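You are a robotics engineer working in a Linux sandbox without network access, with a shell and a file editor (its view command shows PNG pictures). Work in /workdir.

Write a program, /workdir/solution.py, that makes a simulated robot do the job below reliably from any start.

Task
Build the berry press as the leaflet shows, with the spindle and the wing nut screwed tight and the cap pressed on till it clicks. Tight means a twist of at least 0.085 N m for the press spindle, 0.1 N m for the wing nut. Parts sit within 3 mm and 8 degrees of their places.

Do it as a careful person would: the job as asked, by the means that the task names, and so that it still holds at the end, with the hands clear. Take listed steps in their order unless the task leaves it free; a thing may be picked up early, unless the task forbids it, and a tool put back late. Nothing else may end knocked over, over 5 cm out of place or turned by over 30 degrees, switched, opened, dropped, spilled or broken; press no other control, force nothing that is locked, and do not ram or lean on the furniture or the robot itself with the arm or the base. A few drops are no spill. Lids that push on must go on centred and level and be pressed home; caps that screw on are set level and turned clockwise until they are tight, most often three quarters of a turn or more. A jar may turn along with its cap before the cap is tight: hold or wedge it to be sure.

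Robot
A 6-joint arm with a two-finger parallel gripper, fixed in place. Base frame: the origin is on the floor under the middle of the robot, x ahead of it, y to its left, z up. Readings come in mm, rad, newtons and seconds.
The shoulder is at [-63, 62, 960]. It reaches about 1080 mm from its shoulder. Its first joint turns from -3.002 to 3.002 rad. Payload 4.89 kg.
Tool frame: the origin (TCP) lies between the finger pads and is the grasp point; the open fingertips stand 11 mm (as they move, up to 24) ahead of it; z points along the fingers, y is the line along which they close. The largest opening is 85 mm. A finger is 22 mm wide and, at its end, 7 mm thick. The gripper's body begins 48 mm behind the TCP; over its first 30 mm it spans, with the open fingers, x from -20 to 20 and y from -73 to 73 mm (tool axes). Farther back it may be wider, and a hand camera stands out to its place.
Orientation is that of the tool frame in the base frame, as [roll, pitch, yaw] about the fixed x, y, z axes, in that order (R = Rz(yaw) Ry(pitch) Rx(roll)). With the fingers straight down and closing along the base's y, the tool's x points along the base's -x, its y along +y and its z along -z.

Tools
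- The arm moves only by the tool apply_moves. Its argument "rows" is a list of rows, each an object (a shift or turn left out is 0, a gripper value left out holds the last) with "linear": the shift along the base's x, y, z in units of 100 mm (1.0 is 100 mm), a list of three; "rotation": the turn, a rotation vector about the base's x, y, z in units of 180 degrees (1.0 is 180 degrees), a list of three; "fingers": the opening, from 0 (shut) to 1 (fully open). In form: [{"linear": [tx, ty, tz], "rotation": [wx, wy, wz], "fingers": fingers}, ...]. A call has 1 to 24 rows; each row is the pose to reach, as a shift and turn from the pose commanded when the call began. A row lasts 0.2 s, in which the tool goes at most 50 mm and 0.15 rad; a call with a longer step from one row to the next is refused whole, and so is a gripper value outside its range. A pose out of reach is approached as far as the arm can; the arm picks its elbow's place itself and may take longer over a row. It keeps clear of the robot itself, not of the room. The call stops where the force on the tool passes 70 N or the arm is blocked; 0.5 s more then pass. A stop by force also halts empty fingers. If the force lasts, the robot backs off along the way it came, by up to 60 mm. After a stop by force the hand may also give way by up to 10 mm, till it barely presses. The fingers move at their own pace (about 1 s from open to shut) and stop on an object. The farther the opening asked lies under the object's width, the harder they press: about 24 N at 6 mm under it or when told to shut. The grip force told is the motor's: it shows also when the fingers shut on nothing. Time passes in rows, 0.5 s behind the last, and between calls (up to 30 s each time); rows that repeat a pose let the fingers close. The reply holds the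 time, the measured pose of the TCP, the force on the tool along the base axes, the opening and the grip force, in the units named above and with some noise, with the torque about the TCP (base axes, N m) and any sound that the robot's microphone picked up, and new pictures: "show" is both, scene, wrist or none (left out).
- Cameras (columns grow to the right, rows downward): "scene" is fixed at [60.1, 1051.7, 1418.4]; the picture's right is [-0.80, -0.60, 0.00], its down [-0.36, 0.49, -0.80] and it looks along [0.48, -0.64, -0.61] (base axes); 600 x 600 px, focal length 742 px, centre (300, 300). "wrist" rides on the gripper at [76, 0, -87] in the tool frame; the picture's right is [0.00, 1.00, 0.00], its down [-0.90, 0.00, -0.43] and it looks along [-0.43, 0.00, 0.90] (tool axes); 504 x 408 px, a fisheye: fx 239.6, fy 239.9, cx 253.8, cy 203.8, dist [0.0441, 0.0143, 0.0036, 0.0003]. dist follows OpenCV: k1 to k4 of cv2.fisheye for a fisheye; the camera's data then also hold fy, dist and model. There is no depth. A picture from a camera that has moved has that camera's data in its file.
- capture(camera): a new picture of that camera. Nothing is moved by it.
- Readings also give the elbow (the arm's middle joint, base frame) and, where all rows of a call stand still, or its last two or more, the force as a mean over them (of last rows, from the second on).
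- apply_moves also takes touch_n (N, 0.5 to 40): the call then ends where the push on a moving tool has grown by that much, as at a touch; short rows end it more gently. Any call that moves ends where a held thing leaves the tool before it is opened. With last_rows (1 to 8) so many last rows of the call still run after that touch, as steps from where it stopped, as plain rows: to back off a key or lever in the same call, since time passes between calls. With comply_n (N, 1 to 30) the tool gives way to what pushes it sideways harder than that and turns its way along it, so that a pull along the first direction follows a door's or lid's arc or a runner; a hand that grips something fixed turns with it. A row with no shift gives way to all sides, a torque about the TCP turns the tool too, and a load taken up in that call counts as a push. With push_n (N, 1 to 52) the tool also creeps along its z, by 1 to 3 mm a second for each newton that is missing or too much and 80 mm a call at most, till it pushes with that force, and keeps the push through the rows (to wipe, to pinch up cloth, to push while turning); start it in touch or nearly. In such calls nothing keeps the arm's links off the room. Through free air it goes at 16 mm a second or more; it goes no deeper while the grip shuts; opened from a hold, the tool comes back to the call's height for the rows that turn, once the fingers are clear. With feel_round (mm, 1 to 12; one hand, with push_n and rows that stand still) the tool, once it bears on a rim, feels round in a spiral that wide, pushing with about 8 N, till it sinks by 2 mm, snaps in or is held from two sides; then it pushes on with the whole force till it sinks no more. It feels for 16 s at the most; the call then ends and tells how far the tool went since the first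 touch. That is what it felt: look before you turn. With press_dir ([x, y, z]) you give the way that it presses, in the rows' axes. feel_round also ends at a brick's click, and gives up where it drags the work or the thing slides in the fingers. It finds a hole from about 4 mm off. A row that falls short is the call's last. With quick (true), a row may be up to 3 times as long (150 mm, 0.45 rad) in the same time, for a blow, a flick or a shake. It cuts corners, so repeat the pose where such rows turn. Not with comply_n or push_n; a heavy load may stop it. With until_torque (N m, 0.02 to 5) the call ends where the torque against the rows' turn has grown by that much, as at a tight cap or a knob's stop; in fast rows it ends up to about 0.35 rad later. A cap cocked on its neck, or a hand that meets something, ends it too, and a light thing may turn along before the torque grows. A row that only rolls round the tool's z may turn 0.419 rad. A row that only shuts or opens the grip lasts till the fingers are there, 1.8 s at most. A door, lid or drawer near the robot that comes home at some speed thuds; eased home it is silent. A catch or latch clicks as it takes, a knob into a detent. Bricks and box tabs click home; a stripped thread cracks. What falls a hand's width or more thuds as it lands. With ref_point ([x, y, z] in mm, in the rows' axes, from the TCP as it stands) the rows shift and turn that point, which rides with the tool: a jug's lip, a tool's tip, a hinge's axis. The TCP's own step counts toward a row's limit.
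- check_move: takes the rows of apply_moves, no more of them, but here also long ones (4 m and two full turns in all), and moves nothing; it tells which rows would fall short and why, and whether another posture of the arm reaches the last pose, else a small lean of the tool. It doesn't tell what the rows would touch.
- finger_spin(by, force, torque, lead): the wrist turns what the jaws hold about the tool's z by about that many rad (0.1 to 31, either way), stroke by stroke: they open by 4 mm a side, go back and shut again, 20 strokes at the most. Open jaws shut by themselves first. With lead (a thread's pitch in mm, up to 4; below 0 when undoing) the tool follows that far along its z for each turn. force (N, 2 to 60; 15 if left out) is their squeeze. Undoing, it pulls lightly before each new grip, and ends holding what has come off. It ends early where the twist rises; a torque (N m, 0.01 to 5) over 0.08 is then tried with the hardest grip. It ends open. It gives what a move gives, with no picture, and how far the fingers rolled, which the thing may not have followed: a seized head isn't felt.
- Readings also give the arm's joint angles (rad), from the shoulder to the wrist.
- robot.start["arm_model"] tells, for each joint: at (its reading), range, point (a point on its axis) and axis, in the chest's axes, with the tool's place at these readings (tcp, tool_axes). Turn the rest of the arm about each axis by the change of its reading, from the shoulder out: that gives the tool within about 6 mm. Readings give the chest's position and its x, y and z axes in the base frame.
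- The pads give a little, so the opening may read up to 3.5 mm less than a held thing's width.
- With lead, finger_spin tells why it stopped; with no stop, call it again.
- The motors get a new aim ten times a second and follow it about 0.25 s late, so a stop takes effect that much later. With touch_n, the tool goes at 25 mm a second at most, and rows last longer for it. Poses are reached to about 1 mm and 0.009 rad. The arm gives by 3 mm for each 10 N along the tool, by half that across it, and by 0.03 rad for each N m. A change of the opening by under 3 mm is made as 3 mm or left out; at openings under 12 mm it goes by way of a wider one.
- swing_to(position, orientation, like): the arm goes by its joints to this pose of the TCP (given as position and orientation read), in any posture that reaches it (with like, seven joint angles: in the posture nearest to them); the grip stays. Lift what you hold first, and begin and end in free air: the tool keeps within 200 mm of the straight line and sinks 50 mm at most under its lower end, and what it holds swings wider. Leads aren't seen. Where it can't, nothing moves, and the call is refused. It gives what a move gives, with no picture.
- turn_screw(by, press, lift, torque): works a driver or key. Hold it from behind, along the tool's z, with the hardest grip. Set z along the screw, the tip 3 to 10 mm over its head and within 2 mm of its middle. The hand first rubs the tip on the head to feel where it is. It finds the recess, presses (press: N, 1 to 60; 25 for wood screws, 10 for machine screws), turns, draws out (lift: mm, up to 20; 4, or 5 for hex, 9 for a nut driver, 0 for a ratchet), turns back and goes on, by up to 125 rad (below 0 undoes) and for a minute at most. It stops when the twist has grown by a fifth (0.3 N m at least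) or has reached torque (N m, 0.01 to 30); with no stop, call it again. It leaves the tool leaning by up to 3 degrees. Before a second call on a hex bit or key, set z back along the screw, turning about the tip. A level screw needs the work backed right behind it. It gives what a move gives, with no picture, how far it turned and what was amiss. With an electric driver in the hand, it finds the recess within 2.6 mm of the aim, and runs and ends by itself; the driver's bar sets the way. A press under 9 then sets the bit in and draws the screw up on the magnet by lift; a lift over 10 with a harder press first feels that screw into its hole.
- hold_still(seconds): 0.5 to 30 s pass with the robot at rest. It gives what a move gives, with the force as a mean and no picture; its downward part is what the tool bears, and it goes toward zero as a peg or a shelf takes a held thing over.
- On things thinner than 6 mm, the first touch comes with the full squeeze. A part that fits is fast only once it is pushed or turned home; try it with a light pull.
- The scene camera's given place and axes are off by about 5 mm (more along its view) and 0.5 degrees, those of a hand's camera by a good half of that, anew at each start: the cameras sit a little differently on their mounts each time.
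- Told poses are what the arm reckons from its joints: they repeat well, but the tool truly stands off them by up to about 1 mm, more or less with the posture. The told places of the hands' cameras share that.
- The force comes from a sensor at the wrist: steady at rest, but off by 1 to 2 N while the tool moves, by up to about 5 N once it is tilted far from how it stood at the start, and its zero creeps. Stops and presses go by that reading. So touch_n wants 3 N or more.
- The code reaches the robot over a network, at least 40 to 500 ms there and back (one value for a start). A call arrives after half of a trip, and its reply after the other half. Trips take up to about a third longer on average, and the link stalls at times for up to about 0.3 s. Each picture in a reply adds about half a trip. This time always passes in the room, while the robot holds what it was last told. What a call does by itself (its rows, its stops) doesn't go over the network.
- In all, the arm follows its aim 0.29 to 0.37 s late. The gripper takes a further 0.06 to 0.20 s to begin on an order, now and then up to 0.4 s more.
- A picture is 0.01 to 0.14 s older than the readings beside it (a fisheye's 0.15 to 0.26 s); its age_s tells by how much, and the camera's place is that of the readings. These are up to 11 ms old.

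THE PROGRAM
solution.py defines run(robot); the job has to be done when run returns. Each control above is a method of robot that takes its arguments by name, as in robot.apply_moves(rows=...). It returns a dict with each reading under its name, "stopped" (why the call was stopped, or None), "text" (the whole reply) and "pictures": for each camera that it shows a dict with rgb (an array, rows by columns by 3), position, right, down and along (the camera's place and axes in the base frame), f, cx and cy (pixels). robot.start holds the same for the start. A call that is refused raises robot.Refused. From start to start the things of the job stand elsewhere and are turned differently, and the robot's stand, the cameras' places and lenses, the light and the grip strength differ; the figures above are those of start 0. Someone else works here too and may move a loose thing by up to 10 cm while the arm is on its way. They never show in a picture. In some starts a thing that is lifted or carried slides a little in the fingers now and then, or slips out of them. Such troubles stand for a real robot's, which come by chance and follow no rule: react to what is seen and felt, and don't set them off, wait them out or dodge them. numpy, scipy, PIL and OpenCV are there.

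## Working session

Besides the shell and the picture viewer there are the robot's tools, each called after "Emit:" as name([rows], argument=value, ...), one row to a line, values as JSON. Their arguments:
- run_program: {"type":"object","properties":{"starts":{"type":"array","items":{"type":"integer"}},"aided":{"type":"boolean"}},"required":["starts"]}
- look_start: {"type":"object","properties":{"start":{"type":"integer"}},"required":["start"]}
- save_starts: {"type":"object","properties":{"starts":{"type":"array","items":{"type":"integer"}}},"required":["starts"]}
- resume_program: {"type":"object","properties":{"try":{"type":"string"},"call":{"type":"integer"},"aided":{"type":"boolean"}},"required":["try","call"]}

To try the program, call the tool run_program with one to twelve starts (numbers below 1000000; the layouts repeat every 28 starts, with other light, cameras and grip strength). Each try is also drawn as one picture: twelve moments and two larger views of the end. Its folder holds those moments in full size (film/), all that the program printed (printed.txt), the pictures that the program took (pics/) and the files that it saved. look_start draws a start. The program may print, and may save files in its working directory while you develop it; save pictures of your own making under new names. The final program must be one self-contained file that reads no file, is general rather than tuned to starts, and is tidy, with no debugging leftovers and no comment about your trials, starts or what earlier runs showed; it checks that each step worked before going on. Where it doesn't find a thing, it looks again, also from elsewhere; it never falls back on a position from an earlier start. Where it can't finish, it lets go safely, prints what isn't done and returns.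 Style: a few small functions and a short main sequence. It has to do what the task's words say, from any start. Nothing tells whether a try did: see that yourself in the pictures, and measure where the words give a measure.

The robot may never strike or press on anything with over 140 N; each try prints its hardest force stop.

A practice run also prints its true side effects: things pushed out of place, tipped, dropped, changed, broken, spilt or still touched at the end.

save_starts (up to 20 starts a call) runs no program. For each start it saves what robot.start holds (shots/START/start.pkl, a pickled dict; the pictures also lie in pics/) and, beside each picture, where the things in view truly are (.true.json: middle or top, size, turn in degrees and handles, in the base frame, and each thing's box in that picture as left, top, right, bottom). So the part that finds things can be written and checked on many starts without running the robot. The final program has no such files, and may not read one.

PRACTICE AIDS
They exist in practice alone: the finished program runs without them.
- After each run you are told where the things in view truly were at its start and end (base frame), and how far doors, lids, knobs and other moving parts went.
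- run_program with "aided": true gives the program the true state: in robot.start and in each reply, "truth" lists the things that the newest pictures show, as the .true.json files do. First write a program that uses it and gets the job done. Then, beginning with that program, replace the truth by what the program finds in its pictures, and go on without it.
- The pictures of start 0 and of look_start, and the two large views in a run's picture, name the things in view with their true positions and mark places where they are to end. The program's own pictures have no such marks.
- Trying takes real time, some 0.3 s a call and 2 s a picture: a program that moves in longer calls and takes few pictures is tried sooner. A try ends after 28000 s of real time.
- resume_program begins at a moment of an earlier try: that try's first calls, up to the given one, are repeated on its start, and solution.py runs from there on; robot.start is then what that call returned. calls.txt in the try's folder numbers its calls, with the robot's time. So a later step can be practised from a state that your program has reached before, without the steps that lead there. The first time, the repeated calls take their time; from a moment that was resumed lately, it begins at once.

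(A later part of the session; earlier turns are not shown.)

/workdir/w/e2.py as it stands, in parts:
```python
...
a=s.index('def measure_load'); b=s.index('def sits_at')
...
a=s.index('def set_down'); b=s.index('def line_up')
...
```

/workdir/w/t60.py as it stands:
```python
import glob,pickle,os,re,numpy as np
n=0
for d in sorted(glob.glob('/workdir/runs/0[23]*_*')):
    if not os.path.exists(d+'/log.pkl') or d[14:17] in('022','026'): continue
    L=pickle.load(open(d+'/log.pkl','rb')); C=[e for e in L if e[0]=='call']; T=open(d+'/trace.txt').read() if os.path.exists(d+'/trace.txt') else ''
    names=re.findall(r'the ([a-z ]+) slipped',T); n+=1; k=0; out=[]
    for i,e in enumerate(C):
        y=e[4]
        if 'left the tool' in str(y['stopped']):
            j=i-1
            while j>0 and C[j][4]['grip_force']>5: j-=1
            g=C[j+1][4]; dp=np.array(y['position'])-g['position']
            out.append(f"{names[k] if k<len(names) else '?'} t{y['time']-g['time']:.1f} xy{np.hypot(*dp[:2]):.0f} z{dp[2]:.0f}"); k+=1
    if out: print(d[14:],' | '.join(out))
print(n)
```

Emit:
run_program(starts=[170,171,172,173,174,175,176,177,178,179,180,181])

```text
start 170: the program ran to its end; ended at 1295 s after 482 calls; force stops 0; side effects: none; picture: runs/034_start170/film.png
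truly, at the start (base frame, mm): iron press pan middle [539.0, 530.0, 769.0], turned -60.0 degrees; oak stave middle [475.0, 850.0, 785.0], turned 0.0 degrees; oak stave middle [475.0, 805.0, 785.0], turned 0.0 degrees; oak stave middle [475.0, 760.0, 785.0], turned 0.0 degrees; oak stave middle [475.0, 715.0, 785.0], turned 0.0 degrees; oak stave middle [475.0, 670.0, 785.0], turned 0.0 degrees; oak stave middle [535.0, 850.0, 785.0], turned 0.0 degrees; oak stave middle [535.0, 805.0, 785.0], turned 0.0 degrees; oak stave middle [535.0, 760.0, 785.0], turned 0.0 degrees; oak stave middle [535.0, 715.0, 785.0], turned 0.0 degrees; oak stave middle [535.0, 670.0, 785.0], turned 0.0 degrees; steel hoop middle [645.0, 760.0, 757.0], turned -90.0 degrees; pressing plate middle [628.0, 125.0, 779.0], turned -80.0 degrees; pressing block middle [550.0, 355.0, 757.0], turned -90.0 degrees; pressing block middle [445.0, 359.0, 757.0], turned -133.0 degrees; thrust washer middle [436.0, 296.0, 754.0], turned 14.0 degrees
truly, at the end (base frame, mm): iron press pan middle [540.0, 530.0, 769.0], turned -60.0 degrees; oak stave middle [596.0, 545.0, 809.0], turned -78.0 degrees; oak stave middle [504.0, 554.0, 809.0], turned -114.0 degrees; oak stave middle [593.0, 515.0, 809.0], turned 66.0 degrees; oak stave middle [524.0, 577.0, 809.0], turned 30.0 degrees; oak stave middle [543.0, 487.0, 809.0], turned -6.0 degrees; oak stave middle [573.0, 493.0, 809.0], turned -150.0 degrees; oak stave middle [553.0, 583.0, 809.0], turned -6.0 degrees; oak stave middle [516.0, 499.0, 809.0], turned -42.0 degrees; oak stave middle [580.0, 572.0, 809.0], turned -42.0 degrees; oak stave middle [501.0, 524.0, 809.0], turned 102.0 degrees; steel hoop middle [549.0, 535.0, 835.0], turned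 121.0 degrees; pressing plate middle [548.0, 535.0, 817.0], turned -45.0 degrees; pressing block middle [548.0, 535.0, 857.0], turned -60.0 degrees; pressing block middle [548.0, 535.0, 871.0], turned -150.0 degrees; thrust washer middle [548.0, 535.0, 882.0], turned 44.0 degrees
The press is built.

start 171: the program ran to its end; ended at 1175 s after 495 calls; force stops 0; side effects: none; picture: runs/034_start171/film.png
truly, at the start (base frame, mm): iron press pan middle [533.0, 615.0, 769.0], turned -90.0 degrees; oak stave middle [375.0, 900.0, 785.0], turned 0.0 degrees; oak stave middle [375.0, 855.0, 785.0], turned 0.0 degrees; oak stave middle [375.0, 810.0, 785.0], turned 0.0 degrees; oak stave middle [375.0, 765.0, 785.0], turned 0.0 degrees; oak stave middle [375.0, 720.0, 785.0], turned 0.0 degrees; oak stave middle [435.0, 900.0, 785.0], turned 0.0 degrees; oak stave middle [435.0, 855.0, 785.0], turned 0.0 degrees; oak stave middle [435.0, 810.0, 785.0], turned 0.0 degrees; oak stave middle [435.0, 765.0, 785.0], turned 0.0 degrees; oak stave middle [435.0, 720.0, 785.0], turned 0.0 degrees; steel hoop middle [545.0, 810.0, 757.0], turned -90.0 degrees; pressing plate middle [555.0, 310.0, 783.0], turned -90.0 degrees; pressing block middle [450.0, 405.0, 757.0], turned -90.0 degrees; pressing block middle [340.0, 422.0, 757.0], turned -24.0 degrees; thrust washer middle [525.0, 192.0, 750.0], turned -121.0 degrees
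truly, at the end (base frame, mm): iron press pan middle [533.0, 615.0, 769.0], turned -90.0 degrees; oak stave middle [588.0, 599.0, 809.0], turned -108.0 degrees; oak stave middle [514.0, 654.0, 809.0], turned 36.0 degrees; oak stave middle [571.0, 576.0, 809.0], turned 36.0 degrees; oak stave middle [543.0, 663.0, 809.0], turned 0.0 degrees; oak stave middle [514.0, 575.0, 809.0], turned -36.0 degrees; oak stave middle [542.0, 566.0, 809.0], turned 179.0 degrees; oak stave middle [571.0, 654.0, 809.0], turned -36.0 degrees; oak stave middle [496.0, 600.0, 809.0], turned 108.0 degrees; oak stave middle [588.0, 630.0, 809.0], turned 108.0 degrees; oak stave middle [496.0, 630.0, 809.0], turned 72.0 degrees; steel hoop middle [541.0, 615.0, 835.0], turned 90.0 degrees; pressing plate middle [542.0, 614.0, 817.0], turned -60.0 degrees; pressing block middle [543.0, 615.0, 857.0], turned -90.0 degrees; pressing block middle [542.0, 614.0, 871.0], turned 0.0 degrees; thrust washer middle [543.0, 614.0, 882.0], turned -176.0 degrees
Trying again: the plate slipped out of the fingers.
The press is built.

start 172: the program ran to its end; ended at 1192 s after 482 calls; force stops 0; side effects: none; picture: runs/034_start172/film.png
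truly, at the start (base frame, mm): iron press pan middle [644.0, 557.0, 769.0], turned -90.0 degrees; oak stave middle [475.0, 850.0, 785.0], turned 0.0 degrees; oak stave middle [475.0, 805.0, 785.0], turned 0.0 degrees; oak stave middle [475.0, 760.0, 785.0], turned 0.0 degrees; oak stave middle [475.0, 715.0, 785.0], turned 0.0 degrees; oak stave middle [475.0, 670.0, 785.0], turned 0.0 degrees; oak stave middle [535.0, 850.0, 785.0], turned 0.0 degrees; oak stave middle [535.0, 805.0, 785.0], turned 0.0 degrees; oak stave middle [535.0, 760.0, 785.0], turned 0.0 degrees; oak stave middle [535.0, 715.0, 785.0], turned 0.0 degrees; oak stave middle [535.0, 670.0, 785.0], turned 0.0 degrees; steel hoop middle [645.0, 760.0, 757.0], turned -90.0 degrees; pressing plate middle [507.0, 116.0, 778.0], turned 79.0 degrees; pressing block middle [550.0, 355.0, 757.0], turned -90.0 degrees; pressing block middle [443.0, 387.0, 757.0], turned -14.0 degrees; thrust washer middle [617.0, 97.0, 744.0], turned -49.0 degrees
truly, at the end (base frame, mm): iron press pan middle [644.0, 557.0, 769.0], turned -90.0 degrees; oak stave middle [701.0, 542.0, 809.0], turned -108.0 degrees; oak stave middle [626.0, 597.0, 809.0], turned 36.0 degrees; oak stave middle [683.0, 518.0, 809.0], turned 36.0 degrees; oak stave middle [654.0, 606.0, 809.0], turned -1.0 degrees; oak stave middle [625.0, 518.0, 809.0], turned -36.0 degrees; oak stave middle [654.0, 509.0, 809.0], turned 180.0 degrees; oak stave middle [683.0, 597.0, 809.0], turned -37.0 degrees; oak stave middle [608.0, 542.0, 809.0], turned 108.0 degrees; oak stave middle [701.0, 572.0, 809.0], turned 108.0 degrees; oak stave middle [609.0, 572.0, 809.0], turned 72.0 degrees; steel hoop middle [655.0, 557.0, 835.0], turned -90.0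 degrees; pressing plate middle [654.0, 557.0, 817.0], turned 105.0 degrees; pressing block middle [655.0, 557.0, 857.0], turned -90.0 degrees; pressing block middle [655.0, 558.0, 871.0], turned 0.0 degrees; thrust washer middle [654.0, 558.0, 882.0], turned -48.0 degrees
The press is built.

start 173: the program ran to its end; ended at 1666 s after 697 calls; force stops 0; side effects: none; picture: runs/034_start173/film.png
truly, at the start (base frame, mm): iron press pan middle [516.0, 410.0, 769.0], turned -13.0 degrees; oak stave middle [425.0, 750.0, 785.0], turned 0.0 degrees; oak stave middle [425.0, 705.0, 785.0], turned 0.0 degrees; oak stave middle [425.0, 660.0, 785.0], turned 0.0 degrees; oak stave middle [425.0, 615.0, 785.0], turned 0.0 degrees; oak stave middle [425.0, 570.0, 785.0], turned 0.0 degrees; oak stave middle [485.0, 750.0, 785.0], turned 0.0 degrees; oak stave middle [485.0, 705.0, 785.0], turned 0.0 degrees; oak stave middle [485.0, 660.0, 785.0], turned 0.0 degrees; oak stave middle [485.0, 615.0, 785.0], turned 0.0 degrees; oak stave middle [485.0, 570.0, 785.0], turned 0.0 degrees; steel hoop middle [595.0, 660.0, 757.0], turned -90.0 degrees; pressing plate middle [605.0, 160.0, 783.0], turned -90.0 degrees; pressing block middle [500.0, 255.0, 757.0], turned -90.0 degrees; pressing block middle [395.0, 259.0, 757.0], turned 75.0 degrees; thrust washer middle [500.0, 165.0, 754.0], turned -90.0 degrees
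truly, at the end (base frame, mm): iron press pan middle [516.0, 411.0, 769.0], turned -13.0 degrees; oak stave middle [544.0, 463.0, 809.0], turned -31.0 degrees; oak stave middle [475.0, 402.0, 809.0], turned 113.0 degrees; oak stave middle [564.0, 439.0, 809.0], turned 113.0 degrees; oak stave middle [515.0, 469.0, 809.0], turned 5.0 degrees; oak stave middle [494.0, 379.0, 809.0], turned -31.0 degrees; oak stave middle [566.0, 409.0, 809.0], turned 77.0 degrees; oak stave middle [487.0, 458.0, 809.0], turned 42.0 degrees; oak stave middle [523.0, 372.0, 809.0], turned 5.0 degrees; oak stave middle [551.0, 384.0, 809.0], turned 41.0 degrees; oak stave middle [472.0, 432.0, 809.0], turned 77.0 degrees; steel hoop middle [520.0, 421.0, 835.0], turned -13.0 degrees; pressing plate middle [519.0, 421.0, 817.0], turned -73.0 degrees; pressing block middle [519.0, 421.0, 857.0], turned 167.0 degrees; pressing block middle [519.0, 420.0, 871.0], turned 77.0 degrees; thrust washer middle [519.0, 421.0, 882.0], turned -125.0 degrees
Trying again: the stave slipped out of the fingers.
Trying again: the stave was not found.
Trying again: the washer slipped out of the fingers.
Trying again: the cap slipped out of the fingers.
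The press is built.

start 174: the program ran to its end; ended at 1170 s after 532 calls; force stops 0; side effects: none; picture: runs/034_start174/film.png
truly, at the start (base frame, mm): iron press pan middle [529.0, 539.0, 769.0], turned -63.0 degrees; oak stave middle [475.0, 850.0, 785.0], turned 0.0 degrees; oak stave middle [475.0, 805.0, 785.0], turned 0.0 degrees; oak stave middle [475.0, 760.0, 785.0], turned 0.0 degrees; oak stave middle [475.0, 715.0, 785.0], turned 0.0 degrees; oak stave middle [475.0, 670.0, 785.0], turned 0.0 degrees; oak stave middle [535.0, 850.0, 785.0], turned 0.0 degrees; oak stave middle [535.0, 805.0, 785.0], turned 0.0 degrees; oak stave middle [535.0, 760.0, 785.0], turned 0.0 degrees; oak stave middle [535.0, 715.0, 785.0], turned 0.0 degrees; oak stave middle [535.0, 670.0, 785.0], turned 0.0 degrees; steel hoop middle [645.0, 760.0, 757.0], turned -90.0 degrees; pressing plate middle [655.0, 260.0, 783.0], turned -90.0 degrees; pressing block middle [550.0, 355.0, 757.0], turned -90.0 degrees; pressing block middle [447.0, 385.0, 757.0], turned 28.0 degrees; thrust washer middle [575.0, 77.0, 744.0], turned -22.0 degrees
truly, at the end (base frame, mm): iron press pan middle [529.0, 539.0, 769.0], turned -63.0 degrees; oak stave middle [586.0, 551.0, 809.0], turned -81.0 degrees; oak stave middle [495.0, 565.0, 809.0], turned -117.0 degrees; oak stave middle [581.0, 521.0, 809.0], turned 63.0 degrees; oak stave middle [517.0, 587.0, 809.0], turned 27.0 degrees; oak stave middle [530.0, 495.0, 809.0], turned -10.0 degrees; oak stave middle [560.0, 500.0, 809.0], turned 27.0 degrees; oak stave middle [547.0, 591.0, 809.0], turned -9.0 degrees; oak stave middle [504.0, 510.0, 809.0], turned -45.0 degrees; oak stave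 middle [573.0, 578.0, 809.0], turned -46.0 degrees; oak stave middle [490.0, 536.0, 809.0], turned 98.0 degrees; steel hoop middle [539.0, 544.0, 835.0], turned 116.0 degrees; pressing plate middle [538.0, 544.0, 817.0], turned -63.0 degrees; pressing block middle [538.0, 543.0, 857.0], turned -63.0 degrees; pressing block middle [538.0, 543.0, 871.0], turned 27.0 degrees; thrust washer middle [538.0, 544.0, 882.0], turned 5.0 degrees
Trying again: the cap slipped out of the fingers.
The press is built.

start 175: the program ran to its end; ended at 1047 s after 481 calls; force stops 0; side effects: none; picture: runs/034_start175/film.png
truly, at the start (base frame, mm): iron press pan middle [533.0, 491.0, 769.0], turned -9.0 degrees; oak stave middle [375.0, 800.0, 785.0], turned 0.0 degrees; oak stave middle [375.0, 755.0, 785.0], turned 0.0 degrees; oak stave middle [375.0, 710.0, 785.0], turned 0.0 degrees; oak stave middle [375.0, 665.0, 785.0], turned 0.0 degrees; oak stave middle [375.0, 620.0, 785.0], turned 0.0 degrees; oak stave middle [435.0, 800.0, 785.0], turned 0.0 degrees; oak stave middle [435.0, 755.0, 785.0], turned 0.0 degrees; oak stave middle [435.0, 710.0, 785.0], turned 0.0 degrees; oak stave middle [435.0, 665.0, 785.0], turned 0.0 degrees; oak stave middle [435.0, 620.0, 785.0], turned 0.0 degrees; steel hoop middle [545.0, 710.0, 757.0], turned -90.0 degrees; pressing plate middle [555.0, 210.0, 783.0], turned -90.0 degrees; pressing block middle [450.0, 305.0, 757.0], turned -90.0 degrees; pressing block middle [346.0, 362.0, 757.0], turned -151.0 degrees; thrust washer middle [450.0, 215.0, 754.0], turned -90.0 degrees
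truly, at the end (base frame, mm): iron press pan middle [533.0, 491.0, 769.0], turned -9.0 degrees; oak stave middle [557.0, 545.0, 809.0], turned -27.0 degrees; oak stave middle [492.0, 479.0, 809.0], turned 117.0 degrees; oak stave middle [578.0, 524.0, 809.0], turned 117.0 degrees; oak stave middle [487.0, 509.0, 809.0], turned 81.0 degrees; oak stave middle [569.0, 467.0, 809.0], turned 45.0 degrees; oak stave middle [583.0, 494.0, 809.0], turned 81.0 degrees; oak stave middle [500.0, 535.0, 809.0], turned 45.0 degrees; oak stave middle [543.0, 453.0, 809.0], turned 9.0 degrees; oak stave middle [527.0, 549.0, 809.0], turned 9.0 degrees; oak stave middle [513.0, 458.0, 809.0], turned -27.0 degrees; steel hoop middle [536.0, 502.0, 835.0], turned -9.0 degrees; pressing plate middle [535.0, 501.0, 817.0], turned -69.0 degrees; pressing block middle [535.0, 502.0, 857.0], turned 171.0 degrees; pressing block middle [535.0, 501.0, 871.0], turned -99.0 degrees; thrust washer middle [535.0, 501.0, 882.0], turned -68.0 degrees
The press is built.

start 176: the program ran to its end; ended at 1220 s after 485 calls; force stops 0; side effects: none; picture: runs/034_start176/film.png
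truly, at the start (base frame, mm): iron press pan middle [531.0, 548.0, 769.0], turned -172.0 degrees; oak stave middle [375.0, 850.0, 785.0], turned 0.0 degrees; oak stave middle [375.0, 805.0, 785.0], turned 0.0 degrees; oak stave middle [375.0, 760.0, 785.0], turned 0.0 degrees; oak stave middle [375.0, 715.0, 785.0], turned 0.0 degrees; oak stave middle [375.0, 670.0, 785.0], turned 0.0 degrees; oak stave middle [435.0, 850.0, 785.0], turned 0.0 degrees; oak stave middle [435.0, 805.0, 785.0], turned 0.0 degrees; oak stave middle [435.0, 760.0, 785.0], turned 0.0 degrees; oak stave middle [435.0, 715.0, 785.0], turned 0.0 degrees; oak stave middle [435.0, 670.0, 785.0], turned 0.0 degrees; steel hoop middle [545.0, 760.0, 757.0], turned -90.0 degrees; pressing plate middle [430.0, 109.0, 773.0], turned 87.0 degrees; pressing block middle [450.0, 355.0, 757.0], turned -90.0 degrees; pressing block middle [380.0, 355.0, 757.0], turned -90.0 degrees; thrust washer middle [556.0, 145.0, 751.0], turned 72.0 degrees
truly, at the end (base frame, mm): iron press pan middle [531.0, 548.0, 769.0], turned -172.0 degrees; oak stave middle [524.0, 490.0, 809.0], turned -10.0 degrees; oak stave middle [568.0, 572.0, 809.0], turned -47.0 degrees; oak stave middle [497.0, 505.0, 809.0], turned -46.0 degrees; oak stave middle [581.0, 545.0, 809.0], turned 98.0 degrees; oak stave middle [490.0, 560.0, 809.0], turned 62.0 degrees; oak stave middle [485.0, 532.0, 809.0], turned -82.0 degrees; oak stave middle [576.0, 515.0, 809.0], turned 62.0 degrees; oak stave middle [511.0, 582.0, 809.0], turned 26.0 degrees; oak stave middle [554.0, 494.0, 809.0], turned 26.0 degrees; oak stave middle [541.0, 586.0, 809.0], turned -10.0 degrees; steel hoop middle [534.0, 538.0, 835.0], turned 8.0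 degrees; pressing plate middle [533.0, 538.0, 817.0], turned 124.0 degrees; pressing block middle [533.0, 538.0, 857.0], turned -172.0 degrees; pressing block middle [533.0, 538.0, 871.0], turned -83.0 degrees; thrust washer middle [533.0, 538.0, 882.0], turned 180.0 degrees
The press is built.

start 177: the program ran to its end; ended at 1108 s after 489 calls; force stops 0; side effects: none; picture: runs/034_start177/film.png
truly, at the start (base frame, mm): iron press pan middle [393.0, 592.0, 769.0], turned 102.0 degrees; oak stave middle [375.0, 900.0, 785.0], turned 0.0 degrees; oak stave middle [375.0, 855.0, 785.0], turned 0.0 degrees; oak stave middle [375.0, 810.0, 785.0], turned 0.0 degrees; oak stave middle [375.0, 765.0, 785.0], turned 0.0 degrees; oak stave middle [375.0, 720.0, 785.0], turned 0.0 degrees; oak stave middle [435.0, 900.0, 785.0], turned 0.0 degrees; oak stave middle [435.0, 855.0, 785.0], turned 0.0 degrees; oak stave middle [435.0, 810.0, 785.0], turned 0.0 degrees; oak stave middle [435.0, 765.0, 785.0], turned 0.0 degrees; oak stave middle [435.0, 720.0, 785.0], turned 0.0 degrees; steel hoop middle [545.0, 810.0, 757.0], turned -90.0 degrees; pressing plate middle [555.0, 310.0, 783.0], turned -90.0 degrees; pressing block middle [450.0, 405.0, 757.0], turned -90.0 degrees; pressing block middle [345.0, 397.0, 757.0], turned 167.0 degrees; thrust washer middle [373.0, 182.0, 744.0], turned -82.0 degrees
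truly, at the end (base frame, mm): iron press pan middle [393.0, 592.0, 769.0], turned 102.0 degrees; oak stave middle [334.0, 595.0, 809.0], turned -96.0 degrees; oak stave middle [418.0, 557.0, 809.0], turned -132.0 degrees; oak stave middle [347.0, 624.0, 809.0], turned 48.0 degrees; oak stave middle [393.0, 543.0, 809.0], turned 12.0 degrees; oak stave middle [403.0, 634.0, 809.0], turned -24.0 degrees; oak stave middle [373.0, 638.0, 809.0], turned 12.0 degrees; oak stave middle [363.0, 546.0, 809.0], turned -24.0 degrees; oak stave middle [425.0, 615.0, 809.0], turned 120.0 degrees; oak stave middle [340.0, 566.0, 809.0], turned 120.0 degrees; oak stave middle [431.0, 585.0, 809.0], turned 84.0 degrees; steel hoop middle [382.0, 591.0, 835.0], turned 102.0 degrees; pressing plate middle [383.0, 590.0, 817.0], turned -78.0 degrees; pressing block middle [382.0, 590.0, 857.0], turned -78.0 degrees; pressing block middle [383.0, 591.0, 871.0], turned -168.0 degrees; thrust washer middle [383.0, 590.0, 882.0], turned -130.0 degrees
The press is built.

start 178: the program ran to its end; ended at 1323 s after 709 calls; force stops 0; side effects: none; picture: runs/034_start178/film.png
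truly, at the start (base frame, mm): iron press pan middle [555.0, 420.0, 769.0], turned -90.0 degrees; oak stave middle [425.0, 750.0, 785.0], turned 0.0 degrees; oak stave middle [425.0, 705.0, 785.0], turned 0.0 degrees; oak stave middle [425.0, 660.0, 785.0], turned 0.0 degrees; oak stave middle [425.0, 615.0, 785.0], turned 0.0 degrees; oak stave middle [425.0, 570.0, 785.0], turned 0.0 degrees; oak stave middle [485.0, 750.0, 785.0], turned 0.0 degrees; oak stave middle [485.0, 705.0, 785.0], turned 0.0 degrees; oak stave middle [485.0, 660.0, 785.0], turned 0.0 degrees; oak stave middle [485.0, 615.0, 785.0], turned 0.0 degrees; oak stave middle [485.0, 570.0, 785.0], turned 0.0 degrees; steel hoop middle [595.0, 660.0, 757.0], turned -90.0 degrees; pressing plate middle [605.0, 160.0, 783.0], turned -90.0 degrees; pressing block middle [390.0, 331.0, 757.0], turned -117.0 degrees; pressing block middle [430.0, 255.0, 757.0], turned -90.0 degrees; thrust washer middle [624.0, 58.0, 754.0], turned 83.0 degrees
truly, at the end (base frame, mm): iron press pan middle [555.0, 420.0, 769.0], turned -90.0 degrees; oak stave middle [610.0, 406.0, 809.0], turned 72.0 degrees; oak stave middle [536.0, 461.0, 809.0], turned 36.0 degrees; oak stave middle [592.0, 382.0, 809.0], turned 36.0 degrees; oak stave middle [565.0, 469.0, 809.0], turned -1.0 degrees; oak stave middle [535.0, 382.0, 809.0], turned -36.0 degrees; oak stave middle [565.0, 373.0, 809.0], turned 0.0 degrees; oak stave middle [594.0, 459.0, 809.0], turned -36.0 degrees; oak stave middle [518.0, 405.0, 809.0], turned 108.0 degrees; oak stave middle [610.0, 435.0, 809.0], turned 108.0 degrees; oak stave middle [519.0, 436.0, 809.0], turned 72.0 degrees; steel hoop middle [562.0, 423.0, 835.0], turned 87.0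 degrees; pressing plate middle [605.0, 160.0, 783.0], turned -90.0 degrees; pressing block middle [390.0, 331.0, 757.0], turned -117.0 degrees; pressing block middle [430.0, 255.0, 757.0], turned -90.0 degrees; thrust washer middle [624.0, 58.0, 754.0], turned 83.0 degrees
Trying again: the spindle slipped out of the fingers.
Trying again: the spindle was not found.
Trying again: the spindle was not found.
Trying again: the spindle was not found.
Trying again: the spindle was not found.
Trying again: the spindle was not found.
Trying again: the spindle was not found.
Trying again: the spindle was not found.
Stopped: the spindle could not be fitted. Not done: spindle, plate, block, block, washer, wing nut, cap.

start 179: the program ran to its end; ended at 1703 s after 843 calls; force stops 0; side effects: none; picture: runs/034_start179/film.png
truly, at the start (base frame, mm): iron press pan middle [555.0, 520.0, 769.0], turned -90.0 degrees; oak stave middle [425.0, 850.0, 785.0], turned 0.0 degrees; oak stave middle [425.0, 805.0, 785.0], turned 0.0 degrees; oak stave middle [425.0, 760.0, 785.0], turned 0.0 degrees; oak stave middle [425.0, 715.0, 785.0], turned 0.0 degrees; oak stave middle [425.0, 670.0, 785.0], turned 0.0 degrees; oak stave middle [485.0, 850.0, 785.0], turned 0.0 degrees; oak stave middle [485.0, 805.0, 785.0], turned 0.0 degrees; oak stave middle [485.0, 760.0, 785.0], turned 0.0 degrees; oak stave middle [485.0, 715.0, 785.0], turned 0.0 degrees; oak stave middle [485.0, 670.0, 785.0], turned 0.0 degrees; steel hoop middle [595.0, 760.0, 757.0], turned -90.0 degrees; pressing plate middle [605.0, 260.0, 783.0], turned -90.0 degrees; pressing block middle [500.0, 355.0, 757.0], turned -90.0 degrees; pressing block middle [430.0, 355.0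, 757.0], turned -90.0 degrees; thrust washer middle [423.0, 147.0, 753.0], turned -76.0 degrees
truly, at the end (base frame, mm): iron press pan middle [555.0, 520.0, 769.0], turned -90.0 degrees; oak stave middle [611.0, 505.0, 809.0], turned -108.0 degrees; oak stave middle [537.0, 559.0, 809.0], turned 36.0 degrees; oak stave middle [565.0, 568.0, 809.0], turned 0.0 degrees; oak stave middle [536.0, 481.0, 809.0], turned -36.0 degrees; oak stave middle [566.0, 471.0, 809.0], turned 0.0 degrees; oak stave middle [594.0, 560.0, 809.0], turned -36.0 degrees; oak stave middle [519.0, 505.0, 809.0], turned 108.0 degrees; oak stave middle [612.0, 535.0, 809.0], turned 108.0 degrees; oak stave middle [519.0, 534.0, 809.0], turned 72.0 degrees; steel hoop middle [566.0, 520.0, 835.0], turned 90.0 degrees; pressing plate middle [565.0, 520.0, 817.0], turned -61.0 degrees; pressing block middle [565.0, 519.0, 857.0], turned -77.0 degrees; wing nut middle [390.0, 287.0, 758.0], turned 175.0 degrees; spindle cap middle [526.0, 77.0, 750.0], turned -26.0 degrees; berry press board middle [525.0, 520.0, 751.0], turned -90.0 degrees
Trying again: the washer slipped out of the fingers.
Trying again: the washer was not found.
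Trying again: the washer was not found.
Trying again: the washer was not found.
Trying again: the washer was not found.
Trying again: the washer was not found.
Trying again: the washer was not found.
Trying again: the washer was not found.
Stopped: the washer could not be fitted. Not done: washer, wing nut, cap.

start 180: the program ran to its end; ended at 1220 s after 487 calls; force stops 0; side effects: none; picture: runs/034_start180/film.png
truly, at the start (base frame, mm): iron press pan middle [605.0, 470.0, 769.0], turned -90.0 degrees; oak stave middle [475.0, 800.0, 785.0], turned 0.0 degrees; oak stave middle [475.0, 755.0, 785.0], turned 0.0 degrees; oak stave middle [475.0, 710.0, 785.0], turned 0.0 degrees; oak stave middle [475.0, 665.0, 785.0], turned 0.0 degrees; oak stave middle [475.0, 620.0, 785.0], turned 0.0 degrees; oak stave middle [535.0, 800.0, 785.0], turned 0.0 degrees; oak stave middle [535.0, 755.0, 785.0], turned 0.0 degrees; oak stave middle [535.0, 710.0, 785.0], turned 0.0 degrees; oak stave middle [535.0, 665.0, 785.0], turned 0.0 degrees; oak stave middle [535.0, 620.0, 785.0], turned 0.0 degrees; steel hoop middle [443.0, 482.0, 757.0], turned 86.0 degrees; pressing plate middle [655.0, 210.0, 783.0], turned -90.0 degrees; pressing block middle [550.0, 305.0, 757.0], turned -90.0 degrees; pressing block middle [480.0, 305.0, 757.0], turned -90.0 degrees; thrust washer middle [704.0, 81.0, 744.0], turned -179.0 degrees
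truly, at the end (base frame, mm): iron press pan middle [605.0, 470.0, 769.0], turned -90.0 degrees; oak stave middle [661.0, 454.0, 809.0], turned 72.0 degrees; oak stave middle [587.0, 509.0, 809.0], turned 36.0 degrees; oak stave middle [644.0, 430.0, 809.0], turned 36.0 degrees; oak stave middle [615.0, 518.0, 809.0], turned 0.0 degrees; oak stave middle [587.0, 431.0, 809.0], turned -36.0 degrees; oak stave middle [615.0, 421.0, 809.0], turned 0.0 degrees; oak stave middle [644.0, 509.0, 809.0], turned -36.0 degrees; oak stave middle [570.0, 455.0, 809.0], turned 108.0 degrees; oak stave middle [662.0, 485.0, 809.0], turned 108.0 degrees; oak stave middle [569.0, 485.0, 809.0], turned 72.0 degrees; steel hoop middle [617.0, 471.0, 835.0], turned 90.0 degrees; pressing plate middle [615.0, 470.0, 817.0], turned -60.0 degrees; pressing block middle [616.0, 470.0, 857.0], turned -90.0 degrees; pressing block middle [615.0, 470.0, 871.0], turned -180.0 degrees; thrust washer middle [615.0, 469.0, 882.0], turned -58.0 degrees
The press is built.

start 181: the program ran to its end; ended at 1227 s after 531 calls; force stops 0; side effects: none; picture: runs/034_start181/film.png
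truly, at the start (base frame, mm): iron press pan middle [563.0, 561.0, 769.0], turned -3.0 degrees; oak stave middle [425.0, 850.0, 785.0], turned 0.0 degrees; oak stave middle [425.0, 805.0, 785.0], turned 0.0 degrees; oak stave middle [425.0, 760.0, 785.0], turned 0.0 degrees; oak stave middle [425.0, 715.0, 785.0], turned 0.0 degrees; oak stave middle [425.0, 670.0, 785.0], turned 0.0 degrees; oak stave middle [485.0, 850.0, 785.0], turned 0.0 degrees; oak stave middle [485.0, 805.0, 785.0], turned 0.0 degrees; oak stave middle [485.0, 760.0, 785.0], turned 0.0 degrees; oak stave middle [485.0, 715.0, 785.0], turned 0.0 degrees; oak stave middle [485.0, 670.0, 785.0], turned 0.0 degrees; steel hoop middle [595.0, 760.0, 757.0], turned -90.0 degrees; pressing plate middle [605.0, 260.0, 783.0], turned -90.0 degrees; pressing block middle [500.0, 355.0, 757.0], turned -90.0 degrees; pressing block middle [430.0, 355.0, 757.0], turned -90.0 degrees; thrust washer middle [611.0, 103.0, 744.0], turned -133.0 degrees
truly, at the end (base frame, mm): iron press pan middle [564.0, 561.0, 769.0], turned -3.0 degrees; oak stave middle [582.0, 617.0, 809.0], turned -21.0 degrees; oak stave middle [524.0, 545.0, 809.0], turned 123.0 degrees; oak stave middle [606.0, 597.0, 809.0], turned 123.0 degrees; oak stave middle [516.0, 574.0, 809.0], turned 87.0 degrees; oak stave middle [602.0, 540.0, 809.0], turned 51.0 degrees; oak stave middle [613.0, 569.0, 809.0], turned -93.0 degrees; oak stave middle [527.0, 602.0, 809.0], turned -129.0 degrees; oak stave middle [577.0, 524.0, 809.0], turned 15.0 degrees; oak stave middle [552.0, 618.0, 809.0], turned 15.0 degrees; oak stave middle [547.0, 526.0, 809.0], turned -21.0 degrees; steel hoop middle [566.0, 571.0, 835.0], turned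 -3.0 degrees; pressing plate middle [565.0, 571.0, 817.0], turned -63.0 degrees; pressing block middle [565.0, 572.0, 857.0], turned 177.0 degrees; pressing block middle [565.0, 572.0, 871.0], turned -94.0 degrees; thrust washer middle [564.0, 571.0, 882.0], turned -98.0 degrees
Trying again: the washer has moved.
Trying again: the washer slipped out of the fingers.
The press is built.
```

```bash
cd /workdir; cd w; python3 t60.py | grep 034; cd ..; grep -B9 -A6 "spindle slipped" runs/034_start178/trace.txt | cut -c1-250; echo; grep -B22 -A5 "washer slipped" runs/034_start179/trace.txt | cut -c1-250; python3 - <<'E'
import cv2,numpy as np
ims=[cv2.imread(f'/workdir/runs/034_start{s}/film.png')[600:1000] for s in (178,179)]
cv2.imwrite('/workdir/w/a.png',np.vstack(ims))
E
```

```text
034_start171 plate t3.6 xy14 z50
034_start173 stave t4.3 xy20 z110 | washer t6.2 xy143 z159 | cap t6.8 xy250 z87
034_start174 cap t3.9 xy43 z40
034_start178 spindle t5.8 xy67 z130
034_start181 washer t5.7 xy189 z49
[ 532.9 c238]   feel 0.1  [-0.2 -0.3] F [0.4, -0.7, 0.5] o 26.4
[ 544.5 c243]   stayed pan True d[-0.3 -0.2  0. ] r[ 0.   0.  -0.2] s 0.42
[ 549.3 c245]   feel 3.2 touch [-0.5  0.1] F [0.2, -0.3, -1.6] o 12.1
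[ 559.3 c251]   SITS hoop True d[ 0.2 -0.1  0.1] r[ 0.1 -0.1 -0. ] s 0.56
[ 564.5 c255] measure True spindle [610.  279.3 749.9] yaw 0.0 tilt 0.0 s 0.38 d[-0.5  0.5 -0.3] r[0. 0. 0.] [0.39, 0.31]
[ 564.5 c255]   grip w 14 yaw 0 lean 0 gap 10.0 | yaw 30 lean 0 gap 10.0 | cost 0 0 0
[ 567.9 c257]   stayed spindle True d[ 1. -0.  0.] r[0. 0. 0.] s 0.36
[ 573.0 c258]   feel -0.1  [0.1 0. ] F [0.7, 0.1, 0.6] o 28.5
[ 580.3 c261]    call apply_moves {} stopped: stopped in row 15: the held thing left the tool; the commanded pose is now the measured one heard: thud [590.2, 342.9, 991.9] F [0.0, -0.9, 0.4] T [0.14, -0.03, -0.02] o 0.0 []
Trying again: the spindle slipped out of the fingers.
[ 589.7 c267] measure False spindle [610.7 279.7 750. ] yaw 0.1 tilt 0.0 s 0.04 d[0.3 0.2 0.1] r[-0.1  0.2  0. ] [-0.03, 0.02]
Trying again: the spindle was not found.
[ 687.9 c327] measure True pan [564.8 419.4 750. ] yaw -90.6 tilt 0.0 s 0.27 d[ 0.2 -0.2 -0.1] r[ 0.   0.  -0.3] [0.3, 0.24]
[ 696.3 c331] measure True plate [605.1 159.4 749.9] yaw -0.0 tilt 0.0 s 0.64 d[0.6 0.1 0. ] r[ 0.  0. -0.] [0.58, 0.68]
Trying again: the spindle was not found.
[ 794.6 c391] measure True pan [564.6 419.5 750.1] yaw -90.6 tilt 0.0 s 0.28 d[-0.1 -0.1  0.1] r[ 0.  0. -0.] [0.3, 0.27]

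[ 778.1 c308]   stayed block True d[0.  0.3 0. ] r[ 0.  0. -0.] s 0.53
[ 780.6 c309]   feel 0.1  [-0.2  0.3] F [-1.0, 0.1, 0.8] o 42.2
[ 789.3 c313]   stayed pan True d[0.9 0.6 0. ] r[0.  0.  0.4] s 0.36
[ 796.1 c315]   feel 3.0 touch [0.3 0.1] F [0.3, 0.1, 1.5] o 27.9
[ 805.5 c321]   SITS block True d[-0.3  1.   0.4] r[-0.1 -0.1  0.4] s 0.45
[ 811.0 c325] measure True block [430.7 355.1 750. ] yaw 90.3 tilt 0.0 s 0.47 d[-0.  -0.8  0.1] r[0. 0. 0.] [0.52, 0.4]
[ 811.0 c325]   grip w 28 yaw 90 lean 0 gap 3.3 | yaw 0 lean 0 gap 3.3 | cost 0 1 22
[ 815.3 c327]   stayed block True d[0.3 0.3 0. ] r[ 0.   0.  -0.3] s 0.58
[ 817.8 c328]   feel 0.1  [-0.2 -0.4] F [0.0, 0.4, 1.0] o 42.2
[ 826.6 c332]   stayed pan True d[-0.4  1.   0. ] r[0.  0.  0.5] s 0.40
[ 832.6 c334]   feel 3.3 touch [0.3 0.3] F [-0.5, 0.8, 1.4] o 27.9
[ 841.0 c340]   SITS block True d[ 0.9  0.4 -0.4] r[ 0.2  0.6 -0.1] s 0.44
[ 847.3 c344] measure True washer [424.2 148.8 745. ] yaw -47.5 tilt 22.6 s 0.32 d[ 1.2 -0.8 -0.7] r[-2.3  1.6 -1. ] [0.24, 0.37]
[ 847.3 c344]   grip w 27.5 yaw 45 lean 11 gap 4.9 | yaw 30 lean 23 gap 2.8 | cost 24 1 21
[ 851.5 c346]   stayed washer True d[ 0.4  0.4 -0.1] r[ 0. -0.  0.] s 0.50
[ 853.7 c347]   feel 0.2  [0.3 0.6] F [0.4, -0.5, 0.7] o 42.2
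[ 865.6 c352]   stayed pan True d[0.3 0.9 0. ] r[ 0.  0. -0.] s 0.28
[ 870.0 c354]   feel 19.0 touch [0.3 0. ] F [-0.3, 2.8, 0.8] o 27.9
[ 872.2 c355]    call apply_moves {'push_n': 10, 'press_dir': [0, 0, -1]} stopped: None heard: None [574.5, 524.9, 920.0] F [-0.2, 1.9, 9.6] T [-0.25, -0.05, 0.09] o 27.5 []
[ 873.3 c356]   feel 18.1 touch [0.1 0. ] F [-0.7, 1.9, 1.6] o 27.5
[ 890.6 c357]    call apply_moves {'push_n': 10, 'press_dir': [0, 0, -1], 'feel_round': 4} stopped: None heard: None [577.2, 531.1, 927.7] F [-1.2, -2.6, 6.6] T [-0.22, 0.14, 0.15] o 13.3 []
[ 891.7 c358]   feel 26.2 touch [ 0.1 -0.1] F [1.7, -0.1, 1.3] o 13.3
Trying again: the washer slipped out of the fingers.
[ 901.0 c364] measure False washer [417.2 137.3 740. ] yaw 44.1 tilt 0.0 s 0.05 d[-13.7  -4.4   0.5] r[-10.3  20.1   1.6] [0.05, 0.04]
Trying again: the washer was not found.
[1005.5 c425]   cap ends 2 middle 122 face 70 slant 0
[1005.5 c425] measure True cap [526.   76.6 758.2] yaw 0.0 tilt 0.0 s 0.66 d[0.1 0.4 0.2] r[0. 0. 0.] [0.62, 0.63]
[1017.1 c433]   nut ends 2 [0.53, 0.45] slant 0 
```

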